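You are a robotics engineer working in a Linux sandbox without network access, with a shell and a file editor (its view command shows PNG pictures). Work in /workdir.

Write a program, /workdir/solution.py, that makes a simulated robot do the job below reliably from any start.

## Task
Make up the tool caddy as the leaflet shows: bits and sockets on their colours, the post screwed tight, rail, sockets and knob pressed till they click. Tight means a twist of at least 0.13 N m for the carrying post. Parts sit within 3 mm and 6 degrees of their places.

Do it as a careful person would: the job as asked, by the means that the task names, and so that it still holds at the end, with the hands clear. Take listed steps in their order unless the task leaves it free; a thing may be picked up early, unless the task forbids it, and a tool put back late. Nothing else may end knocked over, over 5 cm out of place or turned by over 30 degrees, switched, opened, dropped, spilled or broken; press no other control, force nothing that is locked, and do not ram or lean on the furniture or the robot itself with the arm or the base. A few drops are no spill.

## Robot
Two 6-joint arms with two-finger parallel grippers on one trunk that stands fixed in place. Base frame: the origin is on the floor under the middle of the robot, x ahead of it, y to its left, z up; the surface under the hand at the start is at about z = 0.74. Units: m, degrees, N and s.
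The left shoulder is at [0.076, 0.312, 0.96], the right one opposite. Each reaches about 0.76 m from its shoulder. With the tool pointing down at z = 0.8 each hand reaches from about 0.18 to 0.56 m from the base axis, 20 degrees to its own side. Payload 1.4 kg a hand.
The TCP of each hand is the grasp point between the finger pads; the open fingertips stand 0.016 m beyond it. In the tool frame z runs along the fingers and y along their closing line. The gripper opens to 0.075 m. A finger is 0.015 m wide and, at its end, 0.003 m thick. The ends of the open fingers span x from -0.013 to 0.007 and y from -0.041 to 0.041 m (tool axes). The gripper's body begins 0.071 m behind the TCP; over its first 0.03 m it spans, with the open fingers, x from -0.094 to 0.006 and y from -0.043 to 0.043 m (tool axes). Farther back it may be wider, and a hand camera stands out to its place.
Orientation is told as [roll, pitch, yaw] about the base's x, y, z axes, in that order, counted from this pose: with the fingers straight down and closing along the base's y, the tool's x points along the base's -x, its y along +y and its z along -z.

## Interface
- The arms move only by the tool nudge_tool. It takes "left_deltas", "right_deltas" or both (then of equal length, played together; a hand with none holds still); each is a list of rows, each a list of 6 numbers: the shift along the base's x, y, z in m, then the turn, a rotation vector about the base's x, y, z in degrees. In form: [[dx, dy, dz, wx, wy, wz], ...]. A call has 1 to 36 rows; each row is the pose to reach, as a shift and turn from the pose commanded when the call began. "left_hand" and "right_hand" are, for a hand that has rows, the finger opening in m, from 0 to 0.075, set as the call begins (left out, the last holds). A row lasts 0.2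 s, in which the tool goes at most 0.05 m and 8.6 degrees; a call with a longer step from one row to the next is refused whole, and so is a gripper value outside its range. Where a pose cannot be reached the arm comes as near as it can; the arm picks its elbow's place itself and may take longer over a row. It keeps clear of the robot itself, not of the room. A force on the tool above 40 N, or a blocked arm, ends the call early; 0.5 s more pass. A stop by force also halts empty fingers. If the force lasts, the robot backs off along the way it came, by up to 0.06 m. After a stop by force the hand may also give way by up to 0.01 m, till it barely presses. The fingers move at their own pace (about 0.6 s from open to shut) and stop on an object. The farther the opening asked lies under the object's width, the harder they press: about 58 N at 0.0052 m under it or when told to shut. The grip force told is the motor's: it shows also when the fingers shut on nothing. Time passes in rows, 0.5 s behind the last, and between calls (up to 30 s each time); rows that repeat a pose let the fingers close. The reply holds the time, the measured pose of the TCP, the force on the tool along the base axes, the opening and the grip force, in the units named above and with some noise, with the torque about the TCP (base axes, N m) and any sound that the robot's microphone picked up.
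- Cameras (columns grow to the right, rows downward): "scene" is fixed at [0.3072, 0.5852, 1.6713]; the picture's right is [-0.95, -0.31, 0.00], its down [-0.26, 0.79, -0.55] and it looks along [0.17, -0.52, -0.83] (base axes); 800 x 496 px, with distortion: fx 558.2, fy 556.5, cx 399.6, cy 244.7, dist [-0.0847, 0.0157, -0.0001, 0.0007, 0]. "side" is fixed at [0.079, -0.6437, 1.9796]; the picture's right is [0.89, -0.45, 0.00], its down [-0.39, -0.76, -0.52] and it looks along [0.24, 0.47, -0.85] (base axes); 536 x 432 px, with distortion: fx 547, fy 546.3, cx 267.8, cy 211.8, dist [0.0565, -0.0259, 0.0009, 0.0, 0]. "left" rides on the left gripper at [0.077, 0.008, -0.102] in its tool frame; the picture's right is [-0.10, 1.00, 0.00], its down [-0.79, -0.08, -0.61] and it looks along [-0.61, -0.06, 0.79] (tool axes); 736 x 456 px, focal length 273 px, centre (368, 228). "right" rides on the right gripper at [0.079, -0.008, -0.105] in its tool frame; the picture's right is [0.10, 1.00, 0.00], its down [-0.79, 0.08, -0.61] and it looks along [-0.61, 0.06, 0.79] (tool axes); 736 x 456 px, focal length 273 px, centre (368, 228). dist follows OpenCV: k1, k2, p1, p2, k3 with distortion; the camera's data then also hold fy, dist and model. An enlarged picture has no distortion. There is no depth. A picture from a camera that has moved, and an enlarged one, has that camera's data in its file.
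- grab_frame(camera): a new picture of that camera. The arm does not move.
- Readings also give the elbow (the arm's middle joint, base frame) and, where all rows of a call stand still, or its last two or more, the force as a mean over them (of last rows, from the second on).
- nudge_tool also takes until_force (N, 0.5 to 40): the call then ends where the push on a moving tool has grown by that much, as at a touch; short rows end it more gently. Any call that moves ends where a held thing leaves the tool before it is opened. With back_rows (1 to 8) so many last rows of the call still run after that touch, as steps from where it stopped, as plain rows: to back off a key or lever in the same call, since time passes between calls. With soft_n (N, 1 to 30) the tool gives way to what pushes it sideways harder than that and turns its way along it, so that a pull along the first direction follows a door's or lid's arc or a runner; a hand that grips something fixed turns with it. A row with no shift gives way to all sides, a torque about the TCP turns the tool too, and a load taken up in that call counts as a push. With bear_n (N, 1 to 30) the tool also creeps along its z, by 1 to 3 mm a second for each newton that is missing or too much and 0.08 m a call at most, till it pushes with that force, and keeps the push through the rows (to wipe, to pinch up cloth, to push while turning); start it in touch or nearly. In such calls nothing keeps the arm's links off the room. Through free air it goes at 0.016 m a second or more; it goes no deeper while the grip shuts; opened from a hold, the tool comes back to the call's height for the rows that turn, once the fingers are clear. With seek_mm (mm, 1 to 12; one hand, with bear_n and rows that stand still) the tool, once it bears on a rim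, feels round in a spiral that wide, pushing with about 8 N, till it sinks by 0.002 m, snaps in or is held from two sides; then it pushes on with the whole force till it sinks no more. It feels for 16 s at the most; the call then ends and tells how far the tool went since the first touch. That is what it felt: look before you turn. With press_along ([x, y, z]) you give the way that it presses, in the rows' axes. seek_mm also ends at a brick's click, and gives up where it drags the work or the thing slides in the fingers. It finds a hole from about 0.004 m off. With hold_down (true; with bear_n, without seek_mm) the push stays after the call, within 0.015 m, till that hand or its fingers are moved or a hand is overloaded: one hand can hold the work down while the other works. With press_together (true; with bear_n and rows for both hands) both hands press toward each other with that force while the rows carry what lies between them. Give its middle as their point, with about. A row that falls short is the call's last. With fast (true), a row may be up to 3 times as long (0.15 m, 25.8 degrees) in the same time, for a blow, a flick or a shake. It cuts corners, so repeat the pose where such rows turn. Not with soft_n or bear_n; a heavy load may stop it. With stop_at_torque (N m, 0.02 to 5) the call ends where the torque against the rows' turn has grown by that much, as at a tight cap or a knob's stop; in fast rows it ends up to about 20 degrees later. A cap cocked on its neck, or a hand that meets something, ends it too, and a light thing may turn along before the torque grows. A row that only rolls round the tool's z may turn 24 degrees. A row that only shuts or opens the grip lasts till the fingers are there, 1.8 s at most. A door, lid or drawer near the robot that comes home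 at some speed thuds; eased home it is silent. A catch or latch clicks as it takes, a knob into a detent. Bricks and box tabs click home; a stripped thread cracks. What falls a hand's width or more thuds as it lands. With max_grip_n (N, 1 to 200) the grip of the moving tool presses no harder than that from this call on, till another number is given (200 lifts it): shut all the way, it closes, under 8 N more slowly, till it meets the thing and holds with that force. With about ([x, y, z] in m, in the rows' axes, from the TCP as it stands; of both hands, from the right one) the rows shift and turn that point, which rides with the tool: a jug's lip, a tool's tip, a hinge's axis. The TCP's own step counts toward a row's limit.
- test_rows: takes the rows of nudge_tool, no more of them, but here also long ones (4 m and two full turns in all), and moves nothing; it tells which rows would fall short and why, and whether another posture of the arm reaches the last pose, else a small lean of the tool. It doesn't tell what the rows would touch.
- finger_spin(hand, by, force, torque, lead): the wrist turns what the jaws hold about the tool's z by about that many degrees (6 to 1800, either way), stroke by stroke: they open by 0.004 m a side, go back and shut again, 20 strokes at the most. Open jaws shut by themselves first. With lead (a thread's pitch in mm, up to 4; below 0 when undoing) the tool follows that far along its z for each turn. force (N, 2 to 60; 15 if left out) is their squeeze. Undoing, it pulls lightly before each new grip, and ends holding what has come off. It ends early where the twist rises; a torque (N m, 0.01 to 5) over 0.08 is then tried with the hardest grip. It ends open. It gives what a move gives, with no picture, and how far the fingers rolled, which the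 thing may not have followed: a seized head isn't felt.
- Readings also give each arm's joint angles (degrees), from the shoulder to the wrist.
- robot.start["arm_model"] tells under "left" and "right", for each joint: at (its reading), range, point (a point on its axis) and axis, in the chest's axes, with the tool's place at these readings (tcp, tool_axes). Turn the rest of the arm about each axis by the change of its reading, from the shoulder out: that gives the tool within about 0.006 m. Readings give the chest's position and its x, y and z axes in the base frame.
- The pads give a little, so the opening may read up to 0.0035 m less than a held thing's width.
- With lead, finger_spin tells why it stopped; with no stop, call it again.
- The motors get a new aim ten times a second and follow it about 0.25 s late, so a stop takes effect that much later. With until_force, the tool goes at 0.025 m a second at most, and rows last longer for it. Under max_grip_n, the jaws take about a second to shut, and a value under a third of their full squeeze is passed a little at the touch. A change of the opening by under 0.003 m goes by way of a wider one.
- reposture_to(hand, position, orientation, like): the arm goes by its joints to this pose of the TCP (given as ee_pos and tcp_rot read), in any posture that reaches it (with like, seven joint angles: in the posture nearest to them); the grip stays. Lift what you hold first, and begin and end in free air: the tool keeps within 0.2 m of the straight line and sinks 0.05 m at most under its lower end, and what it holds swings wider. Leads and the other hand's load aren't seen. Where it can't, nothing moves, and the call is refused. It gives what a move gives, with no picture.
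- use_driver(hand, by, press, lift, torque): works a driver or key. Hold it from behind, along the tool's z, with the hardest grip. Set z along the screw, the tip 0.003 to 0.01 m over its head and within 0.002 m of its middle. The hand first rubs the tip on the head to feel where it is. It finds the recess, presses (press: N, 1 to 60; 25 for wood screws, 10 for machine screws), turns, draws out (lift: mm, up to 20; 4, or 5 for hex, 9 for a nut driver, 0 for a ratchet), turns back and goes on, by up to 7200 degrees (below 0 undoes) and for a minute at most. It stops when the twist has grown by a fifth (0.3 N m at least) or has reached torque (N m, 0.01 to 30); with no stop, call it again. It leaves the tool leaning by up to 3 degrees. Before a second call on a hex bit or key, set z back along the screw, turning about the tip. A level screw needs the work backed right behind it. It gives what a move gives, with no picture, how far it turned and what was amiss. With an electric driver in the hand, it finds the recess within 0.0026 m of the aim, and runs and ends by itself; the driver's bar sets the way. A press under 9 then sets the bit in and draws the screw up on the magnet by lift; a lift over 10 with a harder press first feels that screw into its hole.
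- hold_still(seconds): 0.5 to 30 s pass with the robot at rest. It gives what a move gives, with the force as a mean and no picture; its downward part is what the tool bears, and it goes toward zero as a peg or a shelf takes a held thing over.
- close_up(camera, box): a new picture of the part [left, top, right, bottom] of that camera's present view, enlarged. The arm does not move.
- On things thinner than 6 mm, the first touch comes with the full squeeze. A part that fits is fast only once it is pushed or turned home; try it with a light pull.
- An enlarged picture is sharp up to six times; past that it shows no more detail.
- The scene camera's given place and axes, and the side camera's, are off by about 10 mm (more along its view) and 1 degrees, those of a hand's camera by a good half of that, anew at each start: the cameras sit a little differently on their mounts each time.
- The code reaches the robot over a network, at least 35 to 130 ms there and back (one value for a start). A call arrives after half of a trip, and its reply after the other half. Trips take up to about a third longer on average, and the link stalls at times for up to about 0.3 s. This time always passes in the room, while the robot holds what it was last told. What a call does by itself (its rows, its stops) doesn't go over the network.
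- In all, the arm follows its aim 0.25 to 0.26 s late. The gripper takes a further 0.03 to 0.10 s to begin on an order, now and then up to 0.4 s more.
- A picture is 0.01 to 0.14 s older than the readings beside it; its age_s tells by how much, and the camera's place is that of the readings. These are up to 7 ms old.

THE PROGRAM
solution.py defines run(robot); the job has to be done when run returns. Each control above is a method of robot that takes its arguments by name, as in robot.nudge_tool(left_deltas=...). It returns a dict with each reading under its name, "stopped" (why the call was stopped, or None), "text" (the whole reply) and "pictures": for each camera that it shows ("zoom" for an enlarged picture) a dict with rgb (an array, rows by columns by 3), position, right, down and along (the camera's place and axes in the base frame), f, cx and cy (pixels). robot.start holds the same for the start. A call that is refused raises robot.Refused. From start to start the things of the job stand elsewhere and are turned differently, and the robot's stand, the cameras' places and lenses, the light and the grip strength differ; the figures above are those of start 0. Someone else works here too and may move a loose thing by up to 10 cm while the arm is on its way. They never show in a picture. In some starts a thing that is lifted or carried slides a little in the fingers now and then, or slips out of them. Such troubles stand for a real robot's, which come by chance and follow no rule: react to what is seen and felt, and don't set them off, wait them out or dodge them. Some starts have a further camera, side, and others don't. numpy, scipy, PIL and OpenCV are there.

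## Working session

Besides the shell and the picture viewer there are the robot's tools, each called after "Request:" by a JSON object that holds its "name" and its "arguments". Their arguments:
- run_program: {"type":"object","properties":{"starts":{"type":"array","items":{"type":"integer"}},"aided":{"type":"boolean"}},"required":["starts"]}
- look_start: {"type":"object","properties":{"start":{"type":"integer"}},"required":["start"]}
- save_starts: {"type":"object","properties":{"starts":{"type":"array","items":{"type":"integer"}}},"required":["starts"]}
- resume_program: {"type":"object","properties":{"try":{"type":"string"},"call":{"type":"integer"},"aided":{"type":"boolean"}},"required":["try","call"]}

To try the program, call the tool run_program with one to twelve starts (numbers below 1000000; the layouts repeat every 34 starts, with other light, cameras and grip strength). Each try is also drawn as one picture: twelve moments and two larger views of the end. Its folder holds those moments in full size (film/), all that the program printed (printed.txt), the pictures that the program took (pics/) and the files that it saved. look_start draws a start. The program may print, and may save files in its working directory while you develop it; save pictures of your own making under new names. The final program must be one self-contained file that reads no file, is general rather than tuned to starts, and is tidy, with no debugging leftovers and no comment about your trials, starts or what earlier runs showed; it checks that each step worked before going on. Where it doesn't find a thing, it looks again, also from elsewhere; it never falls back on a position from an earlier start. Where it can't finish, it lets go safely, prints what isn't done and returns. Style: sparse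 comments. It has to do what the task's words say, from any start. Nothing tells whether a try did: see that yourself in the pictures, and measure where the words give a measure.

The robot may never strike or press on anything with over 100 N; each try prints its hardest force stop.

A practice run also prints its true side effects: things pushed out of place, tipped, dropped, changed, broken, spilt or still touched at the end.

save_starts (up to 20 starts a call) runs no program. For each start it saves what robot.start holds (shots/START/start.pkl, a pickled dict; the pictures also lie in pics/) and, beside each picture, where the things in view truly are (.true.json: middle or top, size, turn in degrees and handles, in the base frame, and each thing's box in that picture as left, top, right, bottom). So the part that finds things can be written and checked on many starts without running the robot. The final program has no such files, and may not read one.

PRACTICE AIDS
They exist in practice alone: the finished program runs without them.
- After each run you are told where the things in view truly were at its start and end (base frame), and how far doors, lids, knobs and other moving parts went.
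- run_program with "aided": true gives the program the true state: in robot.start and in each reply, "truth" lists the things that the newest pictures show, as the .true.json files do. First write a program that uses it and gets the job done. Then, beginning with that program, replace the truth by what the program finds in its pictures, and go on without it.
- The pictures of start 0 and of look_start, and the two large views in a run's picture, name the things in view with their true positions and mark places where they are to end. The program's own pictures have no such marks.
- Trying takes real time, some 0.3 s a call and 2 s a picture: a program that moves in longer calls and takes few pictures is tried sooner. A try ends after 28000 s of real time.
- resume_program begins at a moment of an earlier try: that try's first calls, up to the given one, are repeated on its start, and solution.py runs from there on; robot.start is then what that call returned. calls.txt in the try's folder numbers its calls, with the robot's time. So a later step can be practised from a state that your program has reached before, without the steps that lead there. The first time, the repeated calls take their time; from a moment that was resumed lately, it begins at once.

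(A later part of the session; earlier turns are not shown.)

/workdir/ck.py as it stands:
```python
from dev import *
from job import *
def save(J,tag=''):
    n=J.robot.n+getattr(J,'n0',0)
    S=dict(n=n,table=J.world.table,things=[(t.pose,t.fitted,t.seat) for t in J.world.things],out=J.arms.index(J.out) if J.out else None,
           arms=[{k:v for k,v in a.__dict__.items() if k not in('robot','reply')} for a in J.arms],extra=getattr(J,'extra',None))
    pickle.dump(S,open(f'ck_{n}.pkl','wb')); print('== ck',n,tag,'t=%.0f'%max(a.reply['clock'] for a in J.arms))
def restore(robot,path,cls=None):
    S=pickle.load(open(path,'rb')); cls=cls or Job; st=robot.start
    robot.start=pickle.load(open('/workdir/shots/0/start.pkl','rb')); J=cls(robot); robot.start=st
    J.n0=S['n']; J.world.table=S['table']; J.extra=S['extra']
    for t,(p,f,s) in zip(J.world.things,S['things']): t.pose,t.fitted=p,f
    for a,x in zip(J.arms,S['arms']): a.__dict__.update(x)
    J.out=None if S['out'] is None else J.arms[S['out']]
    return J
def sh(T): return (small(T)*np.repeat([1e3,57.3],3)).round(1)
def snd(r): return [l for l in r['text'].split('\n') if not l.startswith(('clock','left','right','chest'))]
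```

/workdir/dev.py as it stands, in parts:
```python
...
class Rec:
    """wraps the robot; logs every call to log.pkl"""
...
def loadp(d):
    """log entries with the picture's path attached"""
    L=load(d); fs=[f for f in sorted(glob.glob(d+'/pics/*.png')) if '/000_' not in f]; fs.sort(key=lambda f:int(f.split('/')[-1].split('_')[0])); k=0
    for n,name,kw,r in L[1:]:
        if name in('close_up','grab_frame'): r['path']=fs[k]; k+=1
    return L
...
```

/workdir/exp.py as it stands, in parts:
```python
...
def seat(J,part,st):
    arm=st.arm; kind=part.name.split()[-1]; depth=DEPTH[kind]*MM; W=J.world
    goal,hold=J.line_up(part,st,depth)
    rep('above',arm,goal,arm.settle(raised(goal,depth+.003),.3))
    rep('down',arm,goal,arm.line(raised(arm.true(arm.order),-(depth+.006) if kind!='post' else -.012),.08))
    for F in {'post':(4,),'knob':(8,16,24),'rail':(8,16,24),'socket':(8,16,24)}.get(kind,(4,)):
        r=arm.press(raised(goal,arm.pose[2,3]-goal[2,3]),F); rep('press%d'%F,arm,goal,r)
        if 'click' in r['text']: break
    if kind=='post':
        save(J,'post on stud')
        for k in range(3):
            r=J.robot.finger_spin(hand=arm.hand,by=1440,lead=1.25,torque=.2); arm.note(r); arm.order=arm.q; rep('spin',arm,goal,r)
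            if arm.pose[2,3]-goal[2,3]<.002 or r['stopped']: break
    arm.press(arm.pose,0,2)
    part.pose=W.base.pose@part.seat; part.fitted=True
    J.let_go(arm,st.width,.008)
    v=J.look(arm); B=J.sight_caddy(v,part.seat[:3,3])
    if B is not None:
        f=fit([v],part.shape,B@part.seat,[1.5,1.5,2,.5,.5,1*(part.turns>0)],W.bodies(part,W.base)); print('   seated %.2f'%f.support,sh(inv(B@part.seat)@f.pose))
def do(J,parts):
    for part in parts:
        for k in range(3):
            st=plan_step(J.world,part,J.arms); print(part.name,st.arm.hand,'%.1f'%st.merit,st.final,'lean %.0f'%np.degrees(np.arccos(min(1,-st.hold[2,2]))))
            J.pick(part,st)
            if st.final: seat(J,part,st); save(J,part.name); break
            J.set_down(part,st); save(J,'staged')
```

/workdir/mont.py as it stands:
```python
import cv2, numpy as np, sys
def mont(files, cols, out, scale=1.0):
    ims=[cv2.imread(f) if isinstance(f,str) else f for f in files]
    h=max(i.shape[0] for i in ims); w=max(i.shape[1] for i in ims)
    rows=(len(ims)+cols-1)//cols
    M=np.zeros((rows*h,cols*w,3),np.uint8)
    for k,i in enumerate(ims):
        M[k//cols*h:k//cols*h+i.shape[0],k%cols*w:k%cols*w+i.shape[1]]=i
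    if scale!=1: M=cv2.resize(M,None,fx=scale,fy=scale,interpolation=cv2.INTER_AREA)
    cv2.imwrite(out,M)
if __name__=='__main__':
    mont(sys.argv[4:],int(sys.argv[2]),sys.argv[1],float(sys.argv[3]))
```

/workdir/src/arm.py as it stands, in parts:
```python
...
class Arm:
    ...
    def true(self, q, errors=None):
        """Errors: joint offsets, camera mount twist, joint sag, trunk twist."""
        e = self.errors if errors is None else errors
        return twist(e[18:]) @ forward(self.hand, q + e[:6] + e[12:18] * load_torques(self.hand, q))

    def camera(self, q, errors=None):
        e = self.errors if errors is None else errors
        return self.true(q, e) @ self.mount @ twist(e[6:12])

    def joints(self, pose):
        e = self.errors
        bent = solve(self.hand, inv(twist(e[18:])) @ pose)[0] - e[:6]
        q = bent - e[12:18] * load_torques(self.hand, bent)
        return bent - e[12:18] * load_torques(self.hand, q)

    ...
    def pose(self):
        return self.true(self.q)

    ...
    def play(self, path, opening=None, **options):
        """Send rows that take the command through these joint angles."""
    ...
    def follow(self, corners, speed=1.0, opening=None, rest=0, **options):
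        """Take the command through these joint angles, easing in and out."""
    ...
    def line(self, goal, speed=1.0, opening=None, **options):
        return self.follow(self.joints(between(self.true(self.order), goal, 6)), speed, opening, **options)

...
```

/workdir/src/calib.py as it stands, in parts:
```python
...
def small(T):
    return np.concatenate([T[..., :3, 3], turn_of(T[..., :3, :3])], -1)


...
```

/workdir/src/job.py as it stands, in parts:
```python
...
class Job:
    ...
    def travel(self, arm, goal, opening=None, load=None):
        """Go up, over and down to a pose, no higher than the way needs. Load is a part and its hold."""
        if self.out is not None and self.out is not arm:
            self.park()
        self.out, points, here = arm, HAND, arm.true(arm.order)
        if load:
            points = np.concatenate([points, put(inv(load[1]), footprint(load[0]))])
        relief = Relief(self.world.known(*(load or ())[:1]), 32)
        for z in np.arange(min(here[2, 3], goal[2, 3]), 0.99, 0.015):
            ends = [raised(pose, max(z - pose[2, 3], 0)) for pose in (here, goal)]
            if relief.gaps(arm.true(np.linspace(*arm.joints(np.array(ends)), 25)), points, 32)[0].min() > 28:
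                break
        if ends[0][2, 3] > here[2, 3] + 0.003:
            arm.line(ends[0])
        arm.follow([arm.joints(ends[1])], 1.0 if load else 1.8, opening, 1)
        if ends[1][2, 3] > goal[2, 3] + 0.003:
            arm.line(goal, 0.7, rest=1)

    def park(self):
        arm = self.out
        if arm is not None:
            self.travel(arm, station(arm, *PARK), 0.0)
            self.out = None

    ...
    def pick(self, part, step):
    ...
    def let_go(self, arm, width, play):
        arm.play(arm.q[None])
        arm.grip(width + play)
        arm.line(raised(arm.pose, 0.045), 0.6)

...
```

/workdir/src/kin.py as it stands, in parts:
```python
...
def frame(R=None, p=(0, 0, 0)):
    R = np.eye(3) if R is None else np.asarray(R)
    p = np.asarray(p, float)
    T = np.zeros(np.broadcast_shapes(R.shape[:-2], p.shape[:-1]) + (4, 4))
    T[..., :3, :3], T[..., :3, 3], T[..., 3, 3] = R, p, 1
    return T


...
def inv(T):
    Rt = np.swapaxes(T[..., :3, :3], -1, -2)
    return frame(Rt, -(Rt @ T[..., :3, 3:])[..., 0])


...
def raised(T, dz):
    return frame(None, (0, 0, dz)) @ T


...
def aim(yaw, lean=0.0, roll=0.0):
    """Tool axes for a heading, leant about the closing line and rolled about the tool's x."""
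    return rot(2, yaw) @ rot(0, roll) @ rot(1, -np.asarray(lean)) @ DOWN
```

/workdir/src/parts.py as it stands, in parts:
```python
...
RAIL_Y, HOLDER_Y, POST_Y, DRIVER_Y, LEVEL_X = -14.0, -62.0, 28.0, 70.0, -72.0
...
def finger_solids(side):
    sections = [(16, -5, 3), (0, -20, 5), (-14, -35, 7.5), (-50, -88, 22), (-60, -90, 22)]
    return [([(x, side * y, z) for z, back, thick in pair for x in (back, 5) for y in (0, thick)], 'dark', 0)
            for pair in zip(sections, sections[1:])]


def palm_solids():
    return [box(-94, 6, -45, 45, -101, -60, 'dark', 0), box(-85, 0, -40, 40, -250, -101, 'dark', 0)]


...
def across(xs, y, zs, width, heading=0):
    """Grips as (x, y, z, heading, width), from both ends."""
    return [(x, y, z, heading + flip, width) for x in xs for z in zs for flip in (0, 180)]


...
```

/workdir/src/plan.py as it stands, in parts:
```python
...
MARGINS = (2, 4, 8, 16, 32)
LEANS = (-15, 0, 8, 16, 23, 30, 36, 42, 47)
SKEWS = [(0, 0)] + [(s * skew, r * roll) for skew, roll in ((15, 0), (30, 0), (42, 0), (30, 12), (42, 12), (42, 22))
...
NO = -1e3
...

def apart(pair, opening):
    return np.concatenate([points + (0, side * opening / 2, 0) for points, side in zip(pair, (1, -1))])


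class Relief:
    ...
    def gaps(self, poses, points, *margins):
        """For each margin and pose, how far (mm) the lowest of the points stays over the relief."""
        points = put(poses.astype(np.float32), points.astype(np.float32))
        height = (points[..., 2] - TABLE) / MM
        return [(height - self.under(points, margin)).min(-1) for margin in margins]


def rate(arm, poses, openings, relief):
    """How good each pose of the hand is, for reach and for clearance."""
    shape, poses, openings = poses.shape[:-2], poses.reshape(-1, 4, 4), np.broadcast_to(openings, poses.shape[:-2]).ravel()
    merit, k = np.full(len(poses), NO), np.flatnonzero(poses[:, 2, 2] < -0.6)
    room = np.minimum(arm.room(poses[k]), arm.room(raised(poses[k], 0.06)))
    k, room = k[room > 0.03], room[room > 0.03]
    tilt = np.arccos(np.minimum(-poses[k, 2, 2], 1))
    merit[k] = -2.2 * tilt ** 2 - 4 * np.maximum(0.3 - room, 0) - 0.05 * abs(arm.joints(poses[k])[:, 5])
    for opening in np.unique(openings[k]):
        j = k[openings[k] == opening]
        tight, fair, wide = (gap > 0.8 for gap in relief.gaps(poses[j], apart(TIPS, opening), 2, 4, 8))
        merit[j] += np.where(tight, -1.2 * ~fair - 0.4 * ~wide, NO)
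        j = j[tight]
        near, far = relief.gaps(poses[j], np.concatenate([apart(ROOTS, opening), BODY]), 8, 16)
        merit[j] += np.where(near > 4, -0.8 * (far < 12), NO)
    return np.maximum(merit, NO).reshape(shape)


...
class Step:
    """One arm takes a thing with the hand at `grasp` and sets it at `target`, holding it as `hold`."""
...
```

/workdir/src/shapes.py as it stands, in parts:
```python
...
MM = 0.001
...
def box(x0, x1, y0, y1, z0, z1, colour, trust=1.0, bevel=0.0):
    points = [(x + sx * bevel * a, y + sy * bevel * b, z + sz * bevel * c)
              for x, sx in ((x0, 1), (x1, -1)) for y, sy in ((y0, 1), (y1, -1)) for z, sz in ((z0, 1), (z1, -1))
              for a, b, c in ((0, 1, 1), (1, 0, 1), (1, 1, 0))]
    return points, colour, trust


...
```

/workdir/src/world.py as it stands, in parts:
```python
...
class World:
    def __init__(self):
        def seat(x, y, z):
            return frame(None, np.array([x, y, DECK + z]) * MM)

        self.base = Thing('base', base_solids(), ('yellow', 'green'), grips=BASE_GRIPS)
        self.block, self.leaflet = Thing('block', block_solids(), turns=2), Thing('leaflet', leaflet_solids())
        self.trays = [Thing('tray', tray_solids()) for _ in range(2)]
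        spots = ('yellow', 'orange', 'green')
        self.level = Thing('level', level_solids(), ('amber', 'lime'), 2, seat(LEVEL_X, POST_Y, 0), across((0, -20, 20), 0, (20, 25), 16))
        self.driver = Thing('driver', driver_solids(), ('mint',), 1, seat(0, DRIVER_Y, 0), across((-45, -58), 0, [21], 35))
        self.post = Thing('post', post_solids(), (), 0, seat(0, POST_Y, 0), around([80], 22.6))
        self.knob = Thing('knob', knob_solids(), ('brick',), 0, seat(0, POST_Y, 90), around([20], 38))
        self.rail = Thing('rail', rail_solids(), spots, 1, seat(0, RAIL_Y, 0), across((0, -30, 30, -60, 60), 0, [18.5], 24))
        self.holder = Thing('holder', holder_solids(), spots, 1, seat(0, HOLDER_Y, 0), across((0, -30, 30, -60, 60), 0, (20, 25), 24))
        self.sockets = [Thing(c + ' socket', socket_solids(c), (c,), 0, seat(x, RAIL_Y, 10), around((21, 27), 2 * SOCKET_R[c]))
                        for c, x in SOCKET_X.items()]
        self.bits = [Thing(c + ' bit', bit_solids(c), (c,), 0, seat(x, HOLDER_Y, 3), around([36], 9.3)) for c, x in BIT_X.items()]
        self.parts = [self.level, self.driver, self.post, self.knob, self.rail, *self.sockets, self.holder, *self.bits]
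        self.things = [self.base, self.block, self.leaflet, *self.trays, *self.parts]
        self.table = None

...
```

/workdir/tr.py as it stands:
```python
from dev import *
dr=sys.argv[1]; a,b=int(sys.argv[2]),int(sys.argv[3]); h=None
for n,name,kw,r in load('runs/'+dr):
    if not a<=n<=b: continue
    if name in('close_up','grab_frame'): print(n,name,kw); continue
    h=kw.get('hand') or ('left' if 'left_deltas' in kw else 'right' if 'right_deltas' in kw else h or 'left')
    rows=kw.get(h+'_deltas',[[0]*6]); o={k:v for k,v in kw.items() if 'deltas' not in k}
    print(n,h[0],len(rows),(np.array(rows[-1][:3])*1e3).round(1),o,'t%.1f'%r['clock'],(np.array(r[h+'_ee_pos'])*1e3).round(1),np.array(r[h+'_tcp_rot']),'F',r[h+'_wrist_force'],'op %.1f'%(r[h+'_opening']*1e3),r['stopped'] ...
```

```bash
cd /workdir && head -90 runs/017_start0/printed.txt | sed 's/ stops so far.*//' | cut -c1-170
```

```text
knob right -4.7 True lean 47
   pick 0.65 [-1.   1.2 -0.2 -0.  -0.   0. ]
   grip 36.1 of 38.0 [ -0.4   0.3   0.5 -14.8   0.2 -13.8]
   held 0.75 114 [-1.  -0.6 -0.1 -0.3  2.7 -0. ]
   base 0.89 147 [ 0.5 -2.3  0.9  0.   0.   0.6]
   carrier 0.86 201 [-0.6  0.2 -0.5 -0.   0.   0. ]
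   above [-0.7 -1.2 12.3] [-0.2  0.1  0. ] F [-0.7 -2.3 -0.9] 
   down [1.  0.2 3.9] [ 0.2 -0.4  0.1] F [0.2 0.  1.1] 
   press8 [0.4 0.1 0.5] [-0.2 -0.3 -0.1] F [ 1.5 -0.4  9.1]  heard: snap
   press16 [-0.7 -1.4 -3.1] [-0.3 -0.1  0. ] F [-1.  -1.  19.1] 
   press24 [1.7 1.  1.7] [ 1.  -1.3 -0. ] F [-1.  -0.5  3.1] stopped in row 4 (right hand): the arm was blocked; the commanded pose is now the measured one
   base 0.89 207 [-0.2  0.3  1.2  0.1  0.1  0. ]
   seated 0.70 [-1.4  1.2  2.3 -0.1 -0.2  0. ]
== ck 418 knob t=538
rail right -7.0 False lean 16
   pick 0.71 [ 0.4  1.7  0.8  0.3 -0.1 -0. ]
   grip 22.9 of 24.0 [ 0.8  2.1  1.3  0.3 -0.2 -0.5]
   held 0.93 174 [ 2.4 -0.6  1.1  0.1  0.3 -0.2]
   down [-1.4309  0.2722  1.355 ]
== ck 438 staged t=563
rail left -2.9 True lean 8
   pick 0.66 [ 3.9  0.  -0.   0.  -0.   0. ]
   grip 22.8 of 24.0 [ 0.1  0.1 -0.2 -0.3  0.2  0.1]
   held 0.44 140 [ 1.8  2.1 -1.6  0.2 -0.6 -0.5]
   base 0.95 185 [ 0.7  0.9  0.3 -0.1 -0.2 -0.4]
   above [-0.4 -0.4 11. ] [ 0.1  0.2 -0.1] F [1.  0.5 1. ] 
   down [ 0.7 -2.1 -0.3] [-0.2 -0.2 -0. ] F [-0.4 -0.1  1. ] 
   press8 [ 0.8 -1.3 -1.5] [-0.1 -0.2 -0.1] F [-0.4  0.3  8.9] 
   press16 [ 0.5 -0.8 -2.5] [ 0.1 -0.3 -0.1] F [ 0.  -0.9 17. ] 
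   press24 [ 0.5  0.5 -3.3] [ 0.6 -0.2 -0.1] F [-1.3  0.2 25.6] 
   base 0.96 205 [-0.7  0.5  1.1 -0.  -0.1  0.2]
   seated 0.55 [ 0.2  0.2 -1.   0.   0.1 -0. ]
== ck 465 rail t=600
red socket right -2.3 True lean 30
   pick 0.87 [-0.5  0.   0.2 -0.  -0.   0. ]
   grip 15.1 of 17.0 [ 1.8 -6.7 10.  -0.1  0.9  0. ]
   held 0.41 169 [ 3.2  0.2  1.3 -0.  -0.7  0. ]
   base 0.98 170 [ 0.7 -0.2  0.9 -0.  -0.3 -0.4]
   carrier 0.31 153 [-0.4 -0.7  0.1  0.  -0.  -0. ]
   above [-7.  -6.5 -0.9] [-2.   1.7  0.2] F [-1.9 -3.4  0.3] 
   down [ -4.9  -6.5 -13.6] [-1.7  1.5  0.1] F [-0.4 -1.  -0.9] 
   press8 [ -4.6  -5.5 -20.3] [-1.7  1.7 -0.1] F [-2.8 -1.5 13. ] 
   press16 [ -5.6  -6.  -22.7] [-2.1  1.9 -0. ] F [-2.8 -3.  23.3] 
   press24 [ -5.2  -3.5 -17.9] [-1.8  1.7  0.1] F [-1.  -2.3  3.1] stopped in row 4 (right hand): the arm was blocked (hand on something outside); the commanded pose is n
   base 0.81 179 [-0.6 -1.6  2.2 -0.1 -0.3  0.4]
   seated 0.18 [ 0.6  0.9 -0.6 -0.   0.  -0. ]
== ck 486 red socket t=629
orange socket right -4.5 True lean 47
   pick 0.90 [-0.7  1.1 -1.   0.  -0.   0. ]
   grip 16.7 of 18.0 [  0.5   0.1   0.3 -29.2  -0.1 -27.2]
   held 0.95 210 [ 1.4 -0.6  0.2 -0.   0.2 -0. ]
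   base 0.89 178 [-1.  -0.3  1.  -0.2 -0.1 -0. ]
   carrier 0.51 156 [-0.2 -0.4 -0.3 -0.   0.  -0.1]
   above [-4.8 -5.8 -0.3] [-1.1  1.9  0.2] F [ 0.7 -0.2 -0.5] 
   down [ -3.6  -3.8 -10.1] [-0.5  1.5  0.2] F [-0.9 -1.   0.9] 
   press8 [ -3.   -5.1 -12.9] [-1.3  1.1 -0. ] F [-3.4 -2.1 12.3] 
   press16 [ -3.6  -5.7 -15.2] [-1.9  0.5 -0.1] F [-6.4 -3.8 24.2] 
   press24 [ -0.6  -3.9 -10.4] [-1.9 -1.4 -0.7] F [-0.4  0.2  1.1] stopped in row 4 (right hand): the arm was blocked; the commanded pose is now the measured one
   base 0.89 177 [ 0.9  0.8  1.3 -0.1 -0.2 -0.2]
   seated 0.40 [ 1.4  1.2  1.5 -0.  -0.   0. ]
== ck 512 orange socket t=661
yellow socket right -1.4 True lean 0
   pick 0.71 [ 2.5  0.6  0.2 -0.  -0.  -0. ]
   grip 18.4 of 19.2 [ -0.9   2.3   8.1  -0.3   0.  119.7]
   held 0.00 0 [0. 0. 0. 0. 0. 0.]
   base 0.71 130 [-1.1  0.3  0.5 -0.2  0.1  0.6]
   carrier 0.24 50 [-0.4  0.3 -0.3 -0.   0.   0.1]
   above [-7.5 -6.8  0.9] [-1.1 -2.6  0.7] F [ 0.1  0.8 -1.3] 
   down [ -6.6  -6.9 -13.8] [-0.8 -2.9  0.8] F [1.7 1.5 0. ] 
   press8 [ -8.2  -7.  -17.7] [-1.2 -2.3  0.9] F [-3.2 -2.8 13. ] 
   press16 [ -8.4  -7.4 -19.2] [-1.5 -2.3  0.9] F [-1.8 -1.1 21.7] 
   press24 [-10.8 -10.9 -26.9] [-3.2 -2.   1.1] F [-1.9 -0.9 29.2] 
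   base 0.96 202 [-0.7  0.3  1.4 -0.3  0.1  0. ]
   seated 0.15 [ 2.2  0.6 -1.  -0.   0.  -0. ]
== ck 536 yellow socket t=698
holder left -0.5 True lean 8
   pick 0.88 [-1.2 -2.7 -0.1  0.  -0.   0.1]
   grip 23.8 of 24.0 [-0.1  1.5  1.  -0.3 -0.2 -0.1]
   held 0.93 267 [ 0.7 -1.1  1.8 -0.1 -0.3  0.1]
   base 0.76 134 [ 2.8  0.4  0.5 -0.  -0.2 -0.3]
   above [-0.3  1.2  7.7] [0.1 0.1 0.1] F [ 0.5 -0.9 -0.9] 
   down [-0.5  1.2  0.4] [-0.  -0.1  0.1] F [ 0.9 -0.8  1.1] 
   press4 [-1.3 -0.5 -0.1] [ 0.2  0.4 -0. ] F [-0.3  2.2  8.4] 
   base 0.81 182 [ 0.2 -0.2  0.9 -0.  -0.3 -0. ]
   seated 0.95 [ 0.3 -0.1  0.6 -0.  -0.  -0. ]
== ck 566 holder t=737
red bit left -0.8 True lean 0
   pick 0.66 [-0.5 -1.1  0.4  0.  -0.  -0. ]
   grip 8.0 of 9.3 [-0.5  1.9  1.9 -0.3  0.2 90.1]
   held 0.92 75 [ 3.  -1.4  1.3 -0.4  0.2 -0. ]
```

View /workdir/runs/017_start0/film.png

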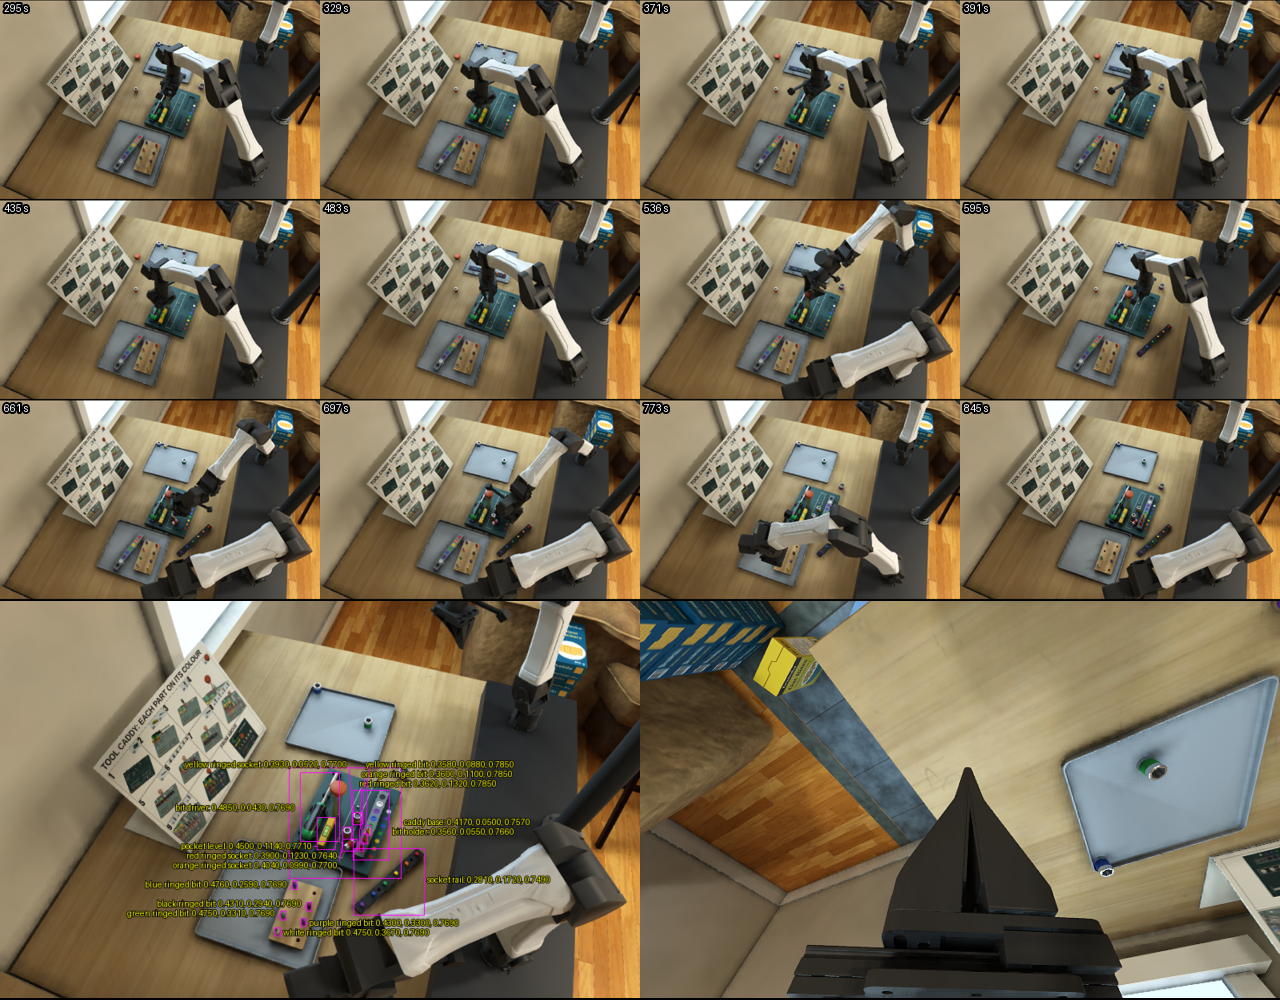

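```bash
cd /workdir && python3 tr.py 017_start0 26 72 | sed 's/ stops so far.*//; s/the commanded pose.*//' | cut -c1-175
```

```text
26 r 4 [-27.2 -25.2 -48. ] {} t530.0 [446.1  47.  864.7] [ -0.1 -49.3  47.2] F [1.5, -0.4, 9.1] op 36.1  heard: snap
27 r 4 [-33.9 -30.2 -46.6] {} t531.4 [444.9  45.4 861.2] [ -0.1 -49.   47.2] F [-1.0, -1.0, 19.1] op 36.1 
28 r 4 [-37.6 -33.4 -37.6] {} t533.3 [447.4  47.8 866. ] [  0.  -50.8  47.1] F [-1.0, -0.5, 3.1] op 36.1 stopped in row 4 (right hand): the arm was blocked; 
29 r 2 [-0. -0. -0.] {} t534.3 [447.3  47.8 866. ] [  0.  -50.7  47.1] F [-2.8, -3.1, 2.1] op 36.1 
30 r 1 [-0.1  0.  -0. ] {} t535.1 [447.4  47.8 866. ] [ -0.1 -50.7  47.1] F [-1.5, -1.1, 2.6] op 36.1 
31 r 1 [0. 0. 0.] {'right_hand': 0.046} t536.4 [444.2  44.8 860.4] [  0.  -49.2  47. ] F [-0.4, -1.0, 0.9] op 46.3 
32 r 3 [-2.9 -3.1 39.4] {} t537.6 [438.7  38.6 887.2] [  0.  -46.5  46.8] F [-0.1, 0.4, -0.7] op 46.3 
33 close_up {'camera': 'right', 'box': [108, 0, 628, 322]}
34 r 2 [ 0.1  0.  24.1] {} t539.8 [437.7  38.7 911.4] [  0.  -46.1  46.8] F [-0.4, -0.8, -1.2] op 46.3 
35 r 7 [  74.1 -217.7    0.9] {'fast': True, 'right_hand': 0.04} t541.7 [ 512.  -178.2  917.4] [  0.  -12.    1.5] F [-2.3, -0.9, 0.8] op 40.5 
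36 r 7 [  -0.6    0.2 -119.9] {} t543.7 [ 513.2 -177.3  800.4] [  0.1 -12.1   1.3] F [-0.3, -0.4, 0.5] op 40.5 
37 close_up {'camera': 'right', 'box': [174, 0, 676, 311]}
38 r 3 [  0.3   1.7 -37.2] {} t545.1 [ 514.1 -175.3  762.7] [  0.  -11.9   1.5] F [0.6, 0.0, 0.9] op 40.5 
39 r 2 [ -0.   0. -12.] {} t546.1 [ 514.3 -175.8  759.5] [  0.1 -12.    1.4] F [-0.8, -0.8, 5.2] op 39.9 
40 r 1 [3.3 3.9 1.4] {} t546.9 [ 514.1 -175.1  759.4] [  0.  -12.8   1.5] F [-4.9, -1.4, 6.4] op 39.7 
41 r 1 [3.4 3.3 1.5] {} t547.6 [ 514.1 -174.7  759.9] [ -0.6 -13.5   1.4] F [-1.1, -1.7, 5.9] op 39.7 
42 r 1 [3.4 3.  1. ] {} t548.4 [ 514.2 -173.8  760.2] [ -0.7 -13.8   1.6] F [0.9, -0.6, 6.0] op 39.8 
43 r 1 [0. 0. 0.] {'right_hand': 0.0} t549.4 [ 518.  -169.   759.7] [ -0.1 -14.9   1.8] F [0.1, -0.1, 3.0] op 22.9 
44 r 6 [  0.8  -0.2 164.9] {} t551.6 [ 522.4 -168.3  906. ] [  0.  -14.9   1.4] F [-4.9, -1.6, -2.8] op 22.9 
45 r 13 [-251.2  317.     1.7] {} t554.8 [271.5 150.7 915.4] [  0.9 -12.3  61.6] F [2.8, 5.0, -0.3] op 22.9 
46 r 8 [  -0.2    1.  -147.8] {} t557.0 [271.6 151.  773.3] [  0.9 -12.1  61.4] F [-1.6, -0.7, 0.0] op 22.9 
47 close_up {'camera': 'right', 'box': [108, 0, 628, 322]}
48 r 3 [ -1.8  -1.8 -22.1] {} t558.4 [274.4 159.5 759.7] [  0.9 -14.9  61.8] F [0.6, 0.0, 4.6] op 22.9 
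49 r 1 [ 1.3 -3.5  1.7] {} t559.1 [273.8 155.6 760.1] [  0.9 -15.1  61.7] F [1.7, 2.8, 2.2] op 22.9 
50 r 3 [-0.  0. -7.] {} t560.3 [274.7 155.5 759.2] [  0.9 -15.   61.6] F [-1.4, -0.4, 6.4] op 22.9 
51 r 1 [-2.6  3.9  2.7] {} t561.1 [274.2 161.  759.6] [  1.  -15.   61.7] F [0.2, -2.3, 2.8] op 22.9 
52 r 1 [0. 0. 0.] {'right_hand': 0.04} t562.1 [276.7 159.2 759.8] [  0.6 -14.9  61.7] F [0.9, 0.2, 2.4] op 39.9 
53 r 3 [ 2.2  3.6 45.5] {} t563.2 [271.5 151.4 784.1] [  0.3 -11.2  61.9] F [-1.2, -1.9, 0.0] op 39.9 
54 r 4 [  0.4  -0.1 105. ] {} t564.9 [273.3 154.6 897.6] [  0.4 -12.4  61.9] F [-2.0, -2.1, -0.7] op 39.9 
55 r 13 [ -11.8 -599.1   49.2] {'fast': True, 'right_hand': 0.0} t568.1 [ 260.5 -447.8  943.9] [  0.8   4.2 -33.4] F [0.9, -0.5, -0.1] op 0.0 
56 l 6 [  40.4 -224.1 -152.8] {'fast': True, 'left_hand': 0.04} t569.9 [305.4 214.7 807.6] [ 1.9 -3.9 60. ] F [-0.5, -0.9, 0.0] op 40.0 
57 close_up {'camera': 'left', 'box': [111, 0, 519, 253]}
58 l 3 [  1.6   3.2 -38.2] {} t571.3 [306.7 214.9 769. ] [ 2.1 -3.9 60.1] F [0.6, -0.4, 0.8] op 40.0 
59 l 1 [-1.   0.9 -1.4] {} t572.1 [306.6 216.3 767.5] [ 2.2 -4.7 60.2] F [1.2, -0.1, 2.7] op 40.0 
60 l 1 [-0.9 -0.3 -0.1] {} t572.8 [305.5 216.  766.8] [ 2.2 -4.7 60.1] F [0.6, 0.0, -0.1] op 40.0 
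61 l 2 [  1.8  -0.6 -10.6] {} t573.8 [305.6 216.1 755.5] [ 2.7 -4.4 60.2] F [-0.8, -0.8, 0.0] op 40.0 
62 l 1 [0. 0. 0.] {'left_hand': 0.0} t575.1 [305.3 215.8 755.4] [ 2.6 -4.4 60.1] F [-0.7, -0.1, 0.7] op 22.8 
63 l 6 [  1.2   0.1 165.5] {} t577.4 [307.1 216.3 917.5] [ 2.8 -4.3 60.3] F [-0.9, -0.4, -0.1] op 0.2 stopped in row 6 (left hand): the held thing left the tool; 
64 l 25 [  91.5 -217.9    2. ] {} t583.0 [399.5  -1.  920.6] [ -3.8  -8.6 -93.8] F [-2.0, 1.8, -1.0] op 0.2 
65 l 7 [  -0.4   -0.4 -127. ] {} t585.0 [400.9  -3.8 795.4] [ -3.6  -8.7 -93.8] F [0.1, 0.2, 0.4] op 0.2 
66 close_up {'camera': 'left', 'box': [108, 0, 628, 322]}
67 l 2 [-1.   1.2 -9.4] {} t586.3 [398.5  -2.  785.3] [ -3.6  -8.4 -93.8] F [0.3, 0.8, 0.9] op 0.2 
68 l 1 [-0.9  0.9 -1.8] {} t587.0 [398.7   0.1 783.4] [ -4.   -8.3 -93.8] F [3.6, -3.0, -0.6] op 0.2 
69 l 1 [-1.1 -0.7 -0.2] {} t587.8 [396.3  -0.2 782.8] [ -4.4  -8.  -93.9] F [1.2, -0.5, 1.2] op 0.2 
70 l 1 [ 0.8 -0.5  0.2] {} t588.6 [398.    1.  782.6] [ -4.3  -8.1 -93.7] F [-4.0, 3.8, 1.0] op 0.2 
71 l 1 [-0.5 -1.5  0.4] {} t589.4 [396.9  -1.2 783.2] [ -4.3  -8.1 -93.9] F [1.0, 0.5, 1.0] op 0.2 
72 l 6 [ -0.1  -0.  -14. ] {} t591.2 [398.1  -2.9 771.7] [ -3.9  -8.4 -94. ] F [-0.4, -0.1, 1.0] op 0.2 
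```

```bash
cd /workdir && python3 - <<'E'
from off import *
from ck import *
from mont import mont
L=loadp('runs/017_start0')
for n,name,kw,r in L:
    if 'truth' in r:
        for t in r['truth'] if isinstance(r['truth'],list) else r['truth']['things']:
            if t['name']=='socket rail' and n<110: print(n,t['centre'],t['yaw'],t['size'] if 'size' in t else '',t.get('tilt'))
print(L[63][3]['text'][-300:])
P={n:r['path'] for n,name,kw,r in L if 'path' in r}
print(list(P))
ks=[list(P)[i] for i in (0,1,2)]+[47,57,66]
mont([P[k] for k in ks],2,'v/a.png',0.8)
E
```

```text
0 [0.518, -0.169, 0.753] 0.0 [0.21, 0.024, 0.019] 0
1 [0.518, -0.169, 0.753] 0.0 [0.21, 0.024, 0.019] 0
2 [0.518, -0.169, 0.753] 0.0 [0.21, 0.024, 0.019] 0
3 [0.518, -0.169, 0.753] 0.0 [0.21, 0.024, 0.019] 0
4 [0.518, -0.169, 0.753] 0.0 [0.21, 0.024, 0.019] 0
5 [0.518, -0.169, 0.753] 0.0 [0.21, 0.024, 0.019] 0
6 [0.518, -0.169, 0.753] 0.0 [0.21, 0.024, 0.019] 0
7 [0.518, -0.169, 0.753] 0.0 [0.21, 0.024, 0.019] 0
8 [0.518, -0.169, 0.753] 0.0 [0.21, 0.024, 0.019] 0
9 [0.518, -0.169, 0.753] 0.0 [0.21, 0.024, 0.019] 0
10 [0.518, -0.169, 0.753] 0.0 [0.21, 0.024, 0.019] 0
11 [0.518, -0.169, 0.753] 0.0 [0.21, 0.024, 0.019] 0
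12 [0.518, -0.169, 0.753] 0.0 [0.21, 0.024, 0.019] 0
13 [0.518, -0.169, 0.753] 0.0 [0.21, 0.024, 0.019] 0
14 [0.518, -0.169, 0.753] 0.0 [0.21, 0.024, 0.019] 0
15 [0.518, -0.169, 0.753] 0.0 [0.21, 0.024, 0.019] 0
16 [0.518, -0.169, 0.753] 0.0 [0.21, 0.024, 0.019] 0
17 [0.518, -0.169, 0.753] 0.0 [0.21, 0.024, 0.019] 0
18 [0.518, -0.169, 0.753] 0.0 [0.21, 0.024, 0.019] 0
19 [0.518, -0.169, 0.753] 0.0 [0.21, 0.024, 0.019] 0
20 [0.518, -0.169, 0.753] 0.0 [0.21, 0.024, 0.019] 0
21 [0.518, -0.169, 0.753] 0.0 [0.21, 0.024, 0.019] 0
22 [0.518, -0.169, 0.753] 0.0 [0.21, 0.024, 0.019] 0
23 [0.518, -0.169, 0.753] 0.0 [0.21, 0.024, 0.019] 0
24 [0.518, -0.169, 0.753] 0.0 [0.21, 0.024, 0.019] 0
25 [0.518, -0.169, 0.753] 0.0 [0.21, 0.024, 0.019] 0
26 [0.518, -0.169, 0.753] 0.0 [0.21, 0.024, 0.019] 0
27 [0.518, -0.169, 0.753] 0.0 [0.21, 0.024, 0.019] 0
28 [0.518, -0.169, 0.753] 0.0 [0.21, 0.024, 0.019] 0
29 [0.518, -0.169, 0.753] 0.0 [0.21, 0.024, 0.019] 0
30 [0.518, -0.169, 0.753] 0.0 [0.21, 0.024, 0.019] 0
31 [0.518, -0.169, 0.753] 0.0 [0.21, 0.024, 0.019] 0
32 [0.518, -0.169, 0.753] 0.0 [0.21, 0.024, 0.019] 0
33 [0.518, -0.169, 0.753] 0.0 [0.21, 0.024, 0.019] 0
34 [0.518, -0.169, 0.753] 0.0 [0.21, 0.024, 0.019] 0
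35 [0.518, -0.169, 0.753] 0.0 [0.21, 0.024, 0.019] 0
36 [0.518, -0.169, 0.753] 0.0 [0.21, 0.024, 0.019] 0
37 [0.518, -0.169, 0.753] 0.0 [0.21, 0.024, 0.019] 0
38 [0.518, -0.169, 0.753] 0.0 [0.21, 0.024, 0.019] 0
39 [0.518, -0.169, 0.753] 0.0 [0.21, 0.024, 0.019] 0
40 [0.518, -0.169, 0.753] 0.0 [0.21, 0.024, 0.019] 0
41 [0.518, -0.169, 0.753] 0.0 [0.21, 0.024, 0.019] 0
42 [0.518, -0.169, 0.753] 0.0 [0.21, 0.024, 0.019] 0
43 [0.521, -0.17, 0.754] 0.0 [0.21, 0.024, 0.019] 1
44 [0.524, -0.167, 0.899] 0.0 [0.21, 0.024, 0.019] 0
45 [0.272, 0.156, 0.903] 60.0 [0.21, 0.024, 0.019] 3
46 [0.272, 0.156, 0.762] 60.0 [0.21, 0.024, 0.019] 3
47 [0.272, 0.156, 0.762] 60.0 [0.21, 0.024, 0.019] 3
48 [0.276, 0.164, 0.75] 60.0 [0.21, 0.024, 0.019] 0
49 [0.274, 0.161, 0.75] 60.0 [0.21, 0.024, 0.019] 0
50 [0.274, 0.161, 0.75] 60.0 [0.21, 0.024, 0.019] 0
51 [0.276, 0.166, 0.75] 60.0 [0.21, 0.024, 0.019] 0
52 [0.276, 0.166, 0.749] 60.0 [0.21, 0.024, 0.019] 0
53 [0.276, 0.166, 0.749] 60.0 [0.21, 0.024, 0.019] 0
54 [0.276, 0.166, 0.749] 60.0 [0.21, 0.024, 0.019] 0
55 [0.276, 0.166, 0.749] 60.0 [0.21, 0.024, 0.019] 0
56 [0.276, 0.166, 0.749] 60.0 [0.21, 0.024, 0.019] 0
57 [0.276, 0.166, 0.749] 60.0 [0.21, 0.024, 0.019] 0
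58 [0.276, 0.166, 0.749] 60.0 [0.21, 0.024, 0.019] 0
59 [0.276, 0.166, 0.749] 60.0 [0.21, 0.024, 0.019] 0
60 [0.276, 0.166, 0.749] 60.0 [0.21, 0.024, 0.019] 0
61 [0.276, 0.166, 0.749] 60.0 [0.21, 0.024, 0.019] 0
62 [0.277, 0.165, 0.75] 60.0 [0.21, 0.024, 0.019] 0
63 [0.281, 0.172, 0.749] 61.0 [0.21, 0.024, 0.019] 0
64 [0.281, 0.172, 0.749] 61.0 [0.21, 0.024, 0.019] 0
65 [0.281, 0.172, 0.749] 61.0 [0.21, 0.024, 0.019] 0
66 [0.281, 0.172, 0.749] 61.0 [0.21, 0.024, 0.019] 0
67 [0.281, 0.172, 0.749] 61.0 [0.21, 0.024, 0.019] 0
68 [0.281, 0.172, 0.749] 61.0 [0.21, 0.024, 0.019] 0
69 [0.281, 0.172, 0.749] 61.0 [0.21, 0.024, 0.019] 0
70 [0.281, 0.172, 0.749] 61.0 [0.21, 0.024, 0.019] 0
71 [0.281, 0.172, 0.749] 61.0 [0.21, 0.024, 0.019] 0
72 [0.281, 0.172, 0.749] 61.0 [0.21, 0.024, 0.019] 0
73 [0.281, 0.172, 0.749] 61.0 [0.21, 0.024, 0.019] 0
74 [0.281, 0.172, 0.749] 61.0 [0.21, 0.024, 0.019] 0
75 [0.281, 0.172, 0.749] 61.0 [0.21, 0.024, 0.019] 0
76 [0.281, 0.172, 0.749] 61.0 [0.21, 0.024, 0.019] 0
77 [0.281, 0.172, 0.749] 61.0 [0.21, 0.024, 0.019] 0
78 [0.281, 0.172, 0.749] 61.0 [0.21, 0.024, 0.019] 0
79 [0.281, 0.172, 0.749] 61.0 [0.21, 0.024, 0.019] 0
80 [0.281, 0.172, 0.749] 61.0 [0.21, 0.024, 0.019] 0
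81 [0.281, 0.172, 0.749] 61.0 [0.21, 0.024, 0.019] 0
82 [0.281, 0.172, 0.749] 61.0 [0.21, 0.024, 0.019] 0
83 [0.281, 0.172, 0.749] 61.0 [0.21, 0.024, 0.019] 0
84 [0.281, 0.172, 0.749] 61.0 [0.21, 0.024, 0.019] 0
85 [0.281, 0.172, 0.749] 61.0 [0.21, 0.024, 0.019] 0
86 [0.281, 0.172, 0.749] 61.0 [0.21, 0.024, 0.019] 0
87 [0.281, 0.172, 0.749] 61.0 [0.21, 0.024, 0.019] 0
88 [0.281, 0.172, 0.749] 61.0 [0.21, 0.024, 0.019] 0
89 [0.281, 0.172, 0.749] 61.0 [0.21, 0.024, 0.019] 0
90 [0.281, 0.172, 0.749] 61.0 [0.21, 0.024, 0.019] 0
91 [0.281, 0.172, 0.749] 61.0 [0.21, 0.024, 0.019] 0
92 [0.281, 0.172, 0.749] 61.0 [0.21, 0.024, 0.019] 0
93 [0.281, 0.172, 0.749] 61.0 [0.21, 0.024, 0.019] 0
94 [0.281, 0.172, 0.749] 61.0 [0.21, 0.024, 0.019] 0
95 [0.281, 0.172, 0.749] 61.0 [0.21, 0.024, 0.019] 0
96 [0.281, 0.172, 0.749] 61.0 [0.21, 0.024, 0.019] 0
97 [0.281, 0.172, 0.749] 61.0 [0.21, 0.024, 0.019] 0
98 [0.281, 0.172, 0.749] 61.0 [0.21, 0.024, 0.019] 0
99 [0.281, 0.172, 0.749] 61.0 [0.21, 0.024, 0.019] 0
100 [0.281, 0.172, 0.749] 61.0 [0.21, 0.024, 0.019] 0
101 [0.281, 0.172, 0.749] 61.0 [0.21, 0.024, 0.019] 0
102 [0.281, 0.172, 0.749] 61.0 [0.21, 0.024, 0.019] 0
103 [0.281, 0.172, 0.749] 61.0 [0.21, 0.024, 0.019] 0
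104 [0.281, 0.172, 0.749] 61.0 [0.21, 0.024, 0.019] 0
105 [0.281, 0.172, 0.749] 61.0 [0.21, 0.024, 0.019] 0
106 [0.281, 0.172, 0.749] 61.0 [0.21, 0.024, 0.019] 0
107 [0.281, 0.172, 0.749] 61.0 [0.21, 0.024, 0.019] 0
108 [0.281, 0.172, 0.749] 61.0 [0.21, 0.024, 0.019] 0
109 [0.281, 0.172, 0.749] 61.0 [0.21, 0.024, 0.019] 0
, -0.3356, 1.2226]
left joints allow a turn about the tool's z of: [200.0, -40.0]
chest position: [0.0001, 0.0, 0.96]
chest axes: [[1.0, 0.0, 0.0], [0.0, 1.0, 0.0], [0.0, 0.0, 1.0]]
stops so far: 1
stopped in row 6 (left hand): the held thing left the tool; the commanded pose is now the measured one
[7, 18, 33, 37, 47, 57, 66, 80, 84, 91, 101, 105, 117, 127, 131, 141, 151, 156, 168, 181, 185, 197, 210, 214, 226, 239, 243, 255, 267]
```

View /workdir/v/a.png

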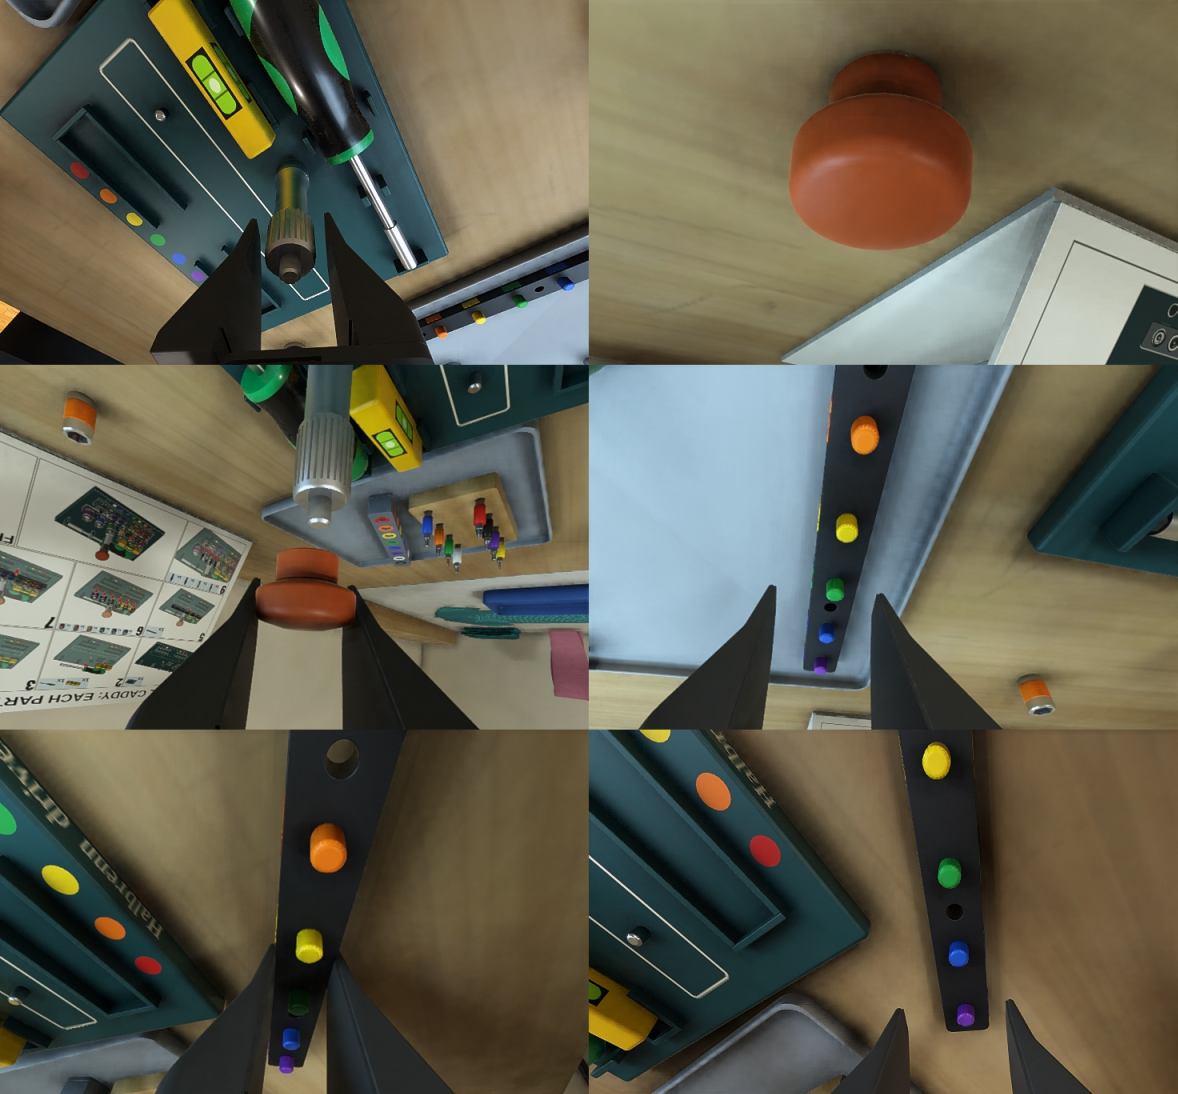

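```bash
cd /workdir
python3 - <<'E'
s=open('/workdir/src/job.py').read()
s=s.replace("""        arm.follow([arm.joints(ends[1])], 1.0 if load else 1.8, opening, 1)
""","""        arm.follow([arm.joints(ends[1])], 1.0 if load else 1.8, opening, 1)
        if np.linalg.norm(small(inv(arm.pose) @ ends[1]) * (1, 1, 1, 0.2, 0.2, 0.2)) > 0.007:
            print('   resync', small(inv(arm.pose) @ ends[1]).round(3)); arm.play(arm.order[None]); arm.order = arm.q
""")
open('/workdir/src/job.py','w').write(s)
s=open('/workdir/exp.py').read()
s=s.replace("if 'click' in r['text']: break","if 'heard' in r['text']: break").replace("(8,16,24)","(4,8,13,18)")
open('/workdir/exp.py','w').write(s)
s=open('/workdir/ck.py').read()
s=s.replace("'chest'))]","'chest','stops so'))]")
open('/workdir/ck.py','w').write(s)
s=open('/workdir/src/world.py').read()
s=s.replace("across((0, -30, 30, -60, 60), 0, [18.5], 24)","across((0, -10, 10, -20, 20, -30, 30), 0, [18], 24)").replace("seat(x, HOLDER_Y, 3)","seat(x, HOLDER_Y, 4)")
open('/workdir/src/world.py','w').write(s)
s=open('/workdir/src/plan.py').read()
s=s.replace("LEANS = (-15, 0,","LEANS = (-24, -16, -8, 0,")
s=s.replace("""        merit[j] += np.where(near > 4, -0.8 * (far < 12), NO)
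""","""        merit[j] += np.where(near > 4, -0.8 * (far < 12) - 2.5 * (relief.gaps(poses[j], SIGHT, 8)[0] < -18), NO)
""").replace("""

def apart(""","""SIGHT = np.linspace(0.25, 0.9, 8)[:, None] * (0.077, 0, -0.102)


def apart(""")
open('/workdir/src/plan.py','w').write(s)
s=open('/workdir/src/parts.py').read()
s=s.replace("(-60, -90, 22)]","(-71, -90, 22)]").replace("box(-94, 6, -45, 45, -101, -60,","box(-94, 6, -44, 44, -101, -68,")
open('/workdir/src/parts.py','w').write(s)
E
cat > solution.py <<'E'
import sys; sys.path.insert(0,'/workdir')
from exp import *
def tilt(r): return [(t['centre'][2],t['tilt']) for t in r['truth'] if t['name']=='socket rail']
def run(robot):
    J=restore(Rec(robot),'/workdir/runs/017_start0/ck_438.pkl'); W=J.world
    arm=J.arms[1]; arm.play(arm.order[None]); arm.order=arm.q; arm=J.arms[0]
    for x,lean in ((15,0),(30,0),(45,0),(30,-10),(30,20)):
        hold=frame(aim(0,np.radians(lean)),(x*MM,0,.018)); g=W.rail.pose@hold
        J.pick(W.rail,Step(0,arm,g,.04,hold,.024,None,False)); low=arm.order
        r=arm.line(raised(arm.true(low),.025),.5); a=tilt(r); r=arm.play(np.array([arm.order]*20)); print('x',x,lean,a,tilt(r),arm.opening,r['left_mean force'])
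        arm.follow([low],.3); J.let_go(arm,.024,.016)
    do(J,[W.rail,*W.sockets])
    J.park()
E
```

```text
(no output)
```

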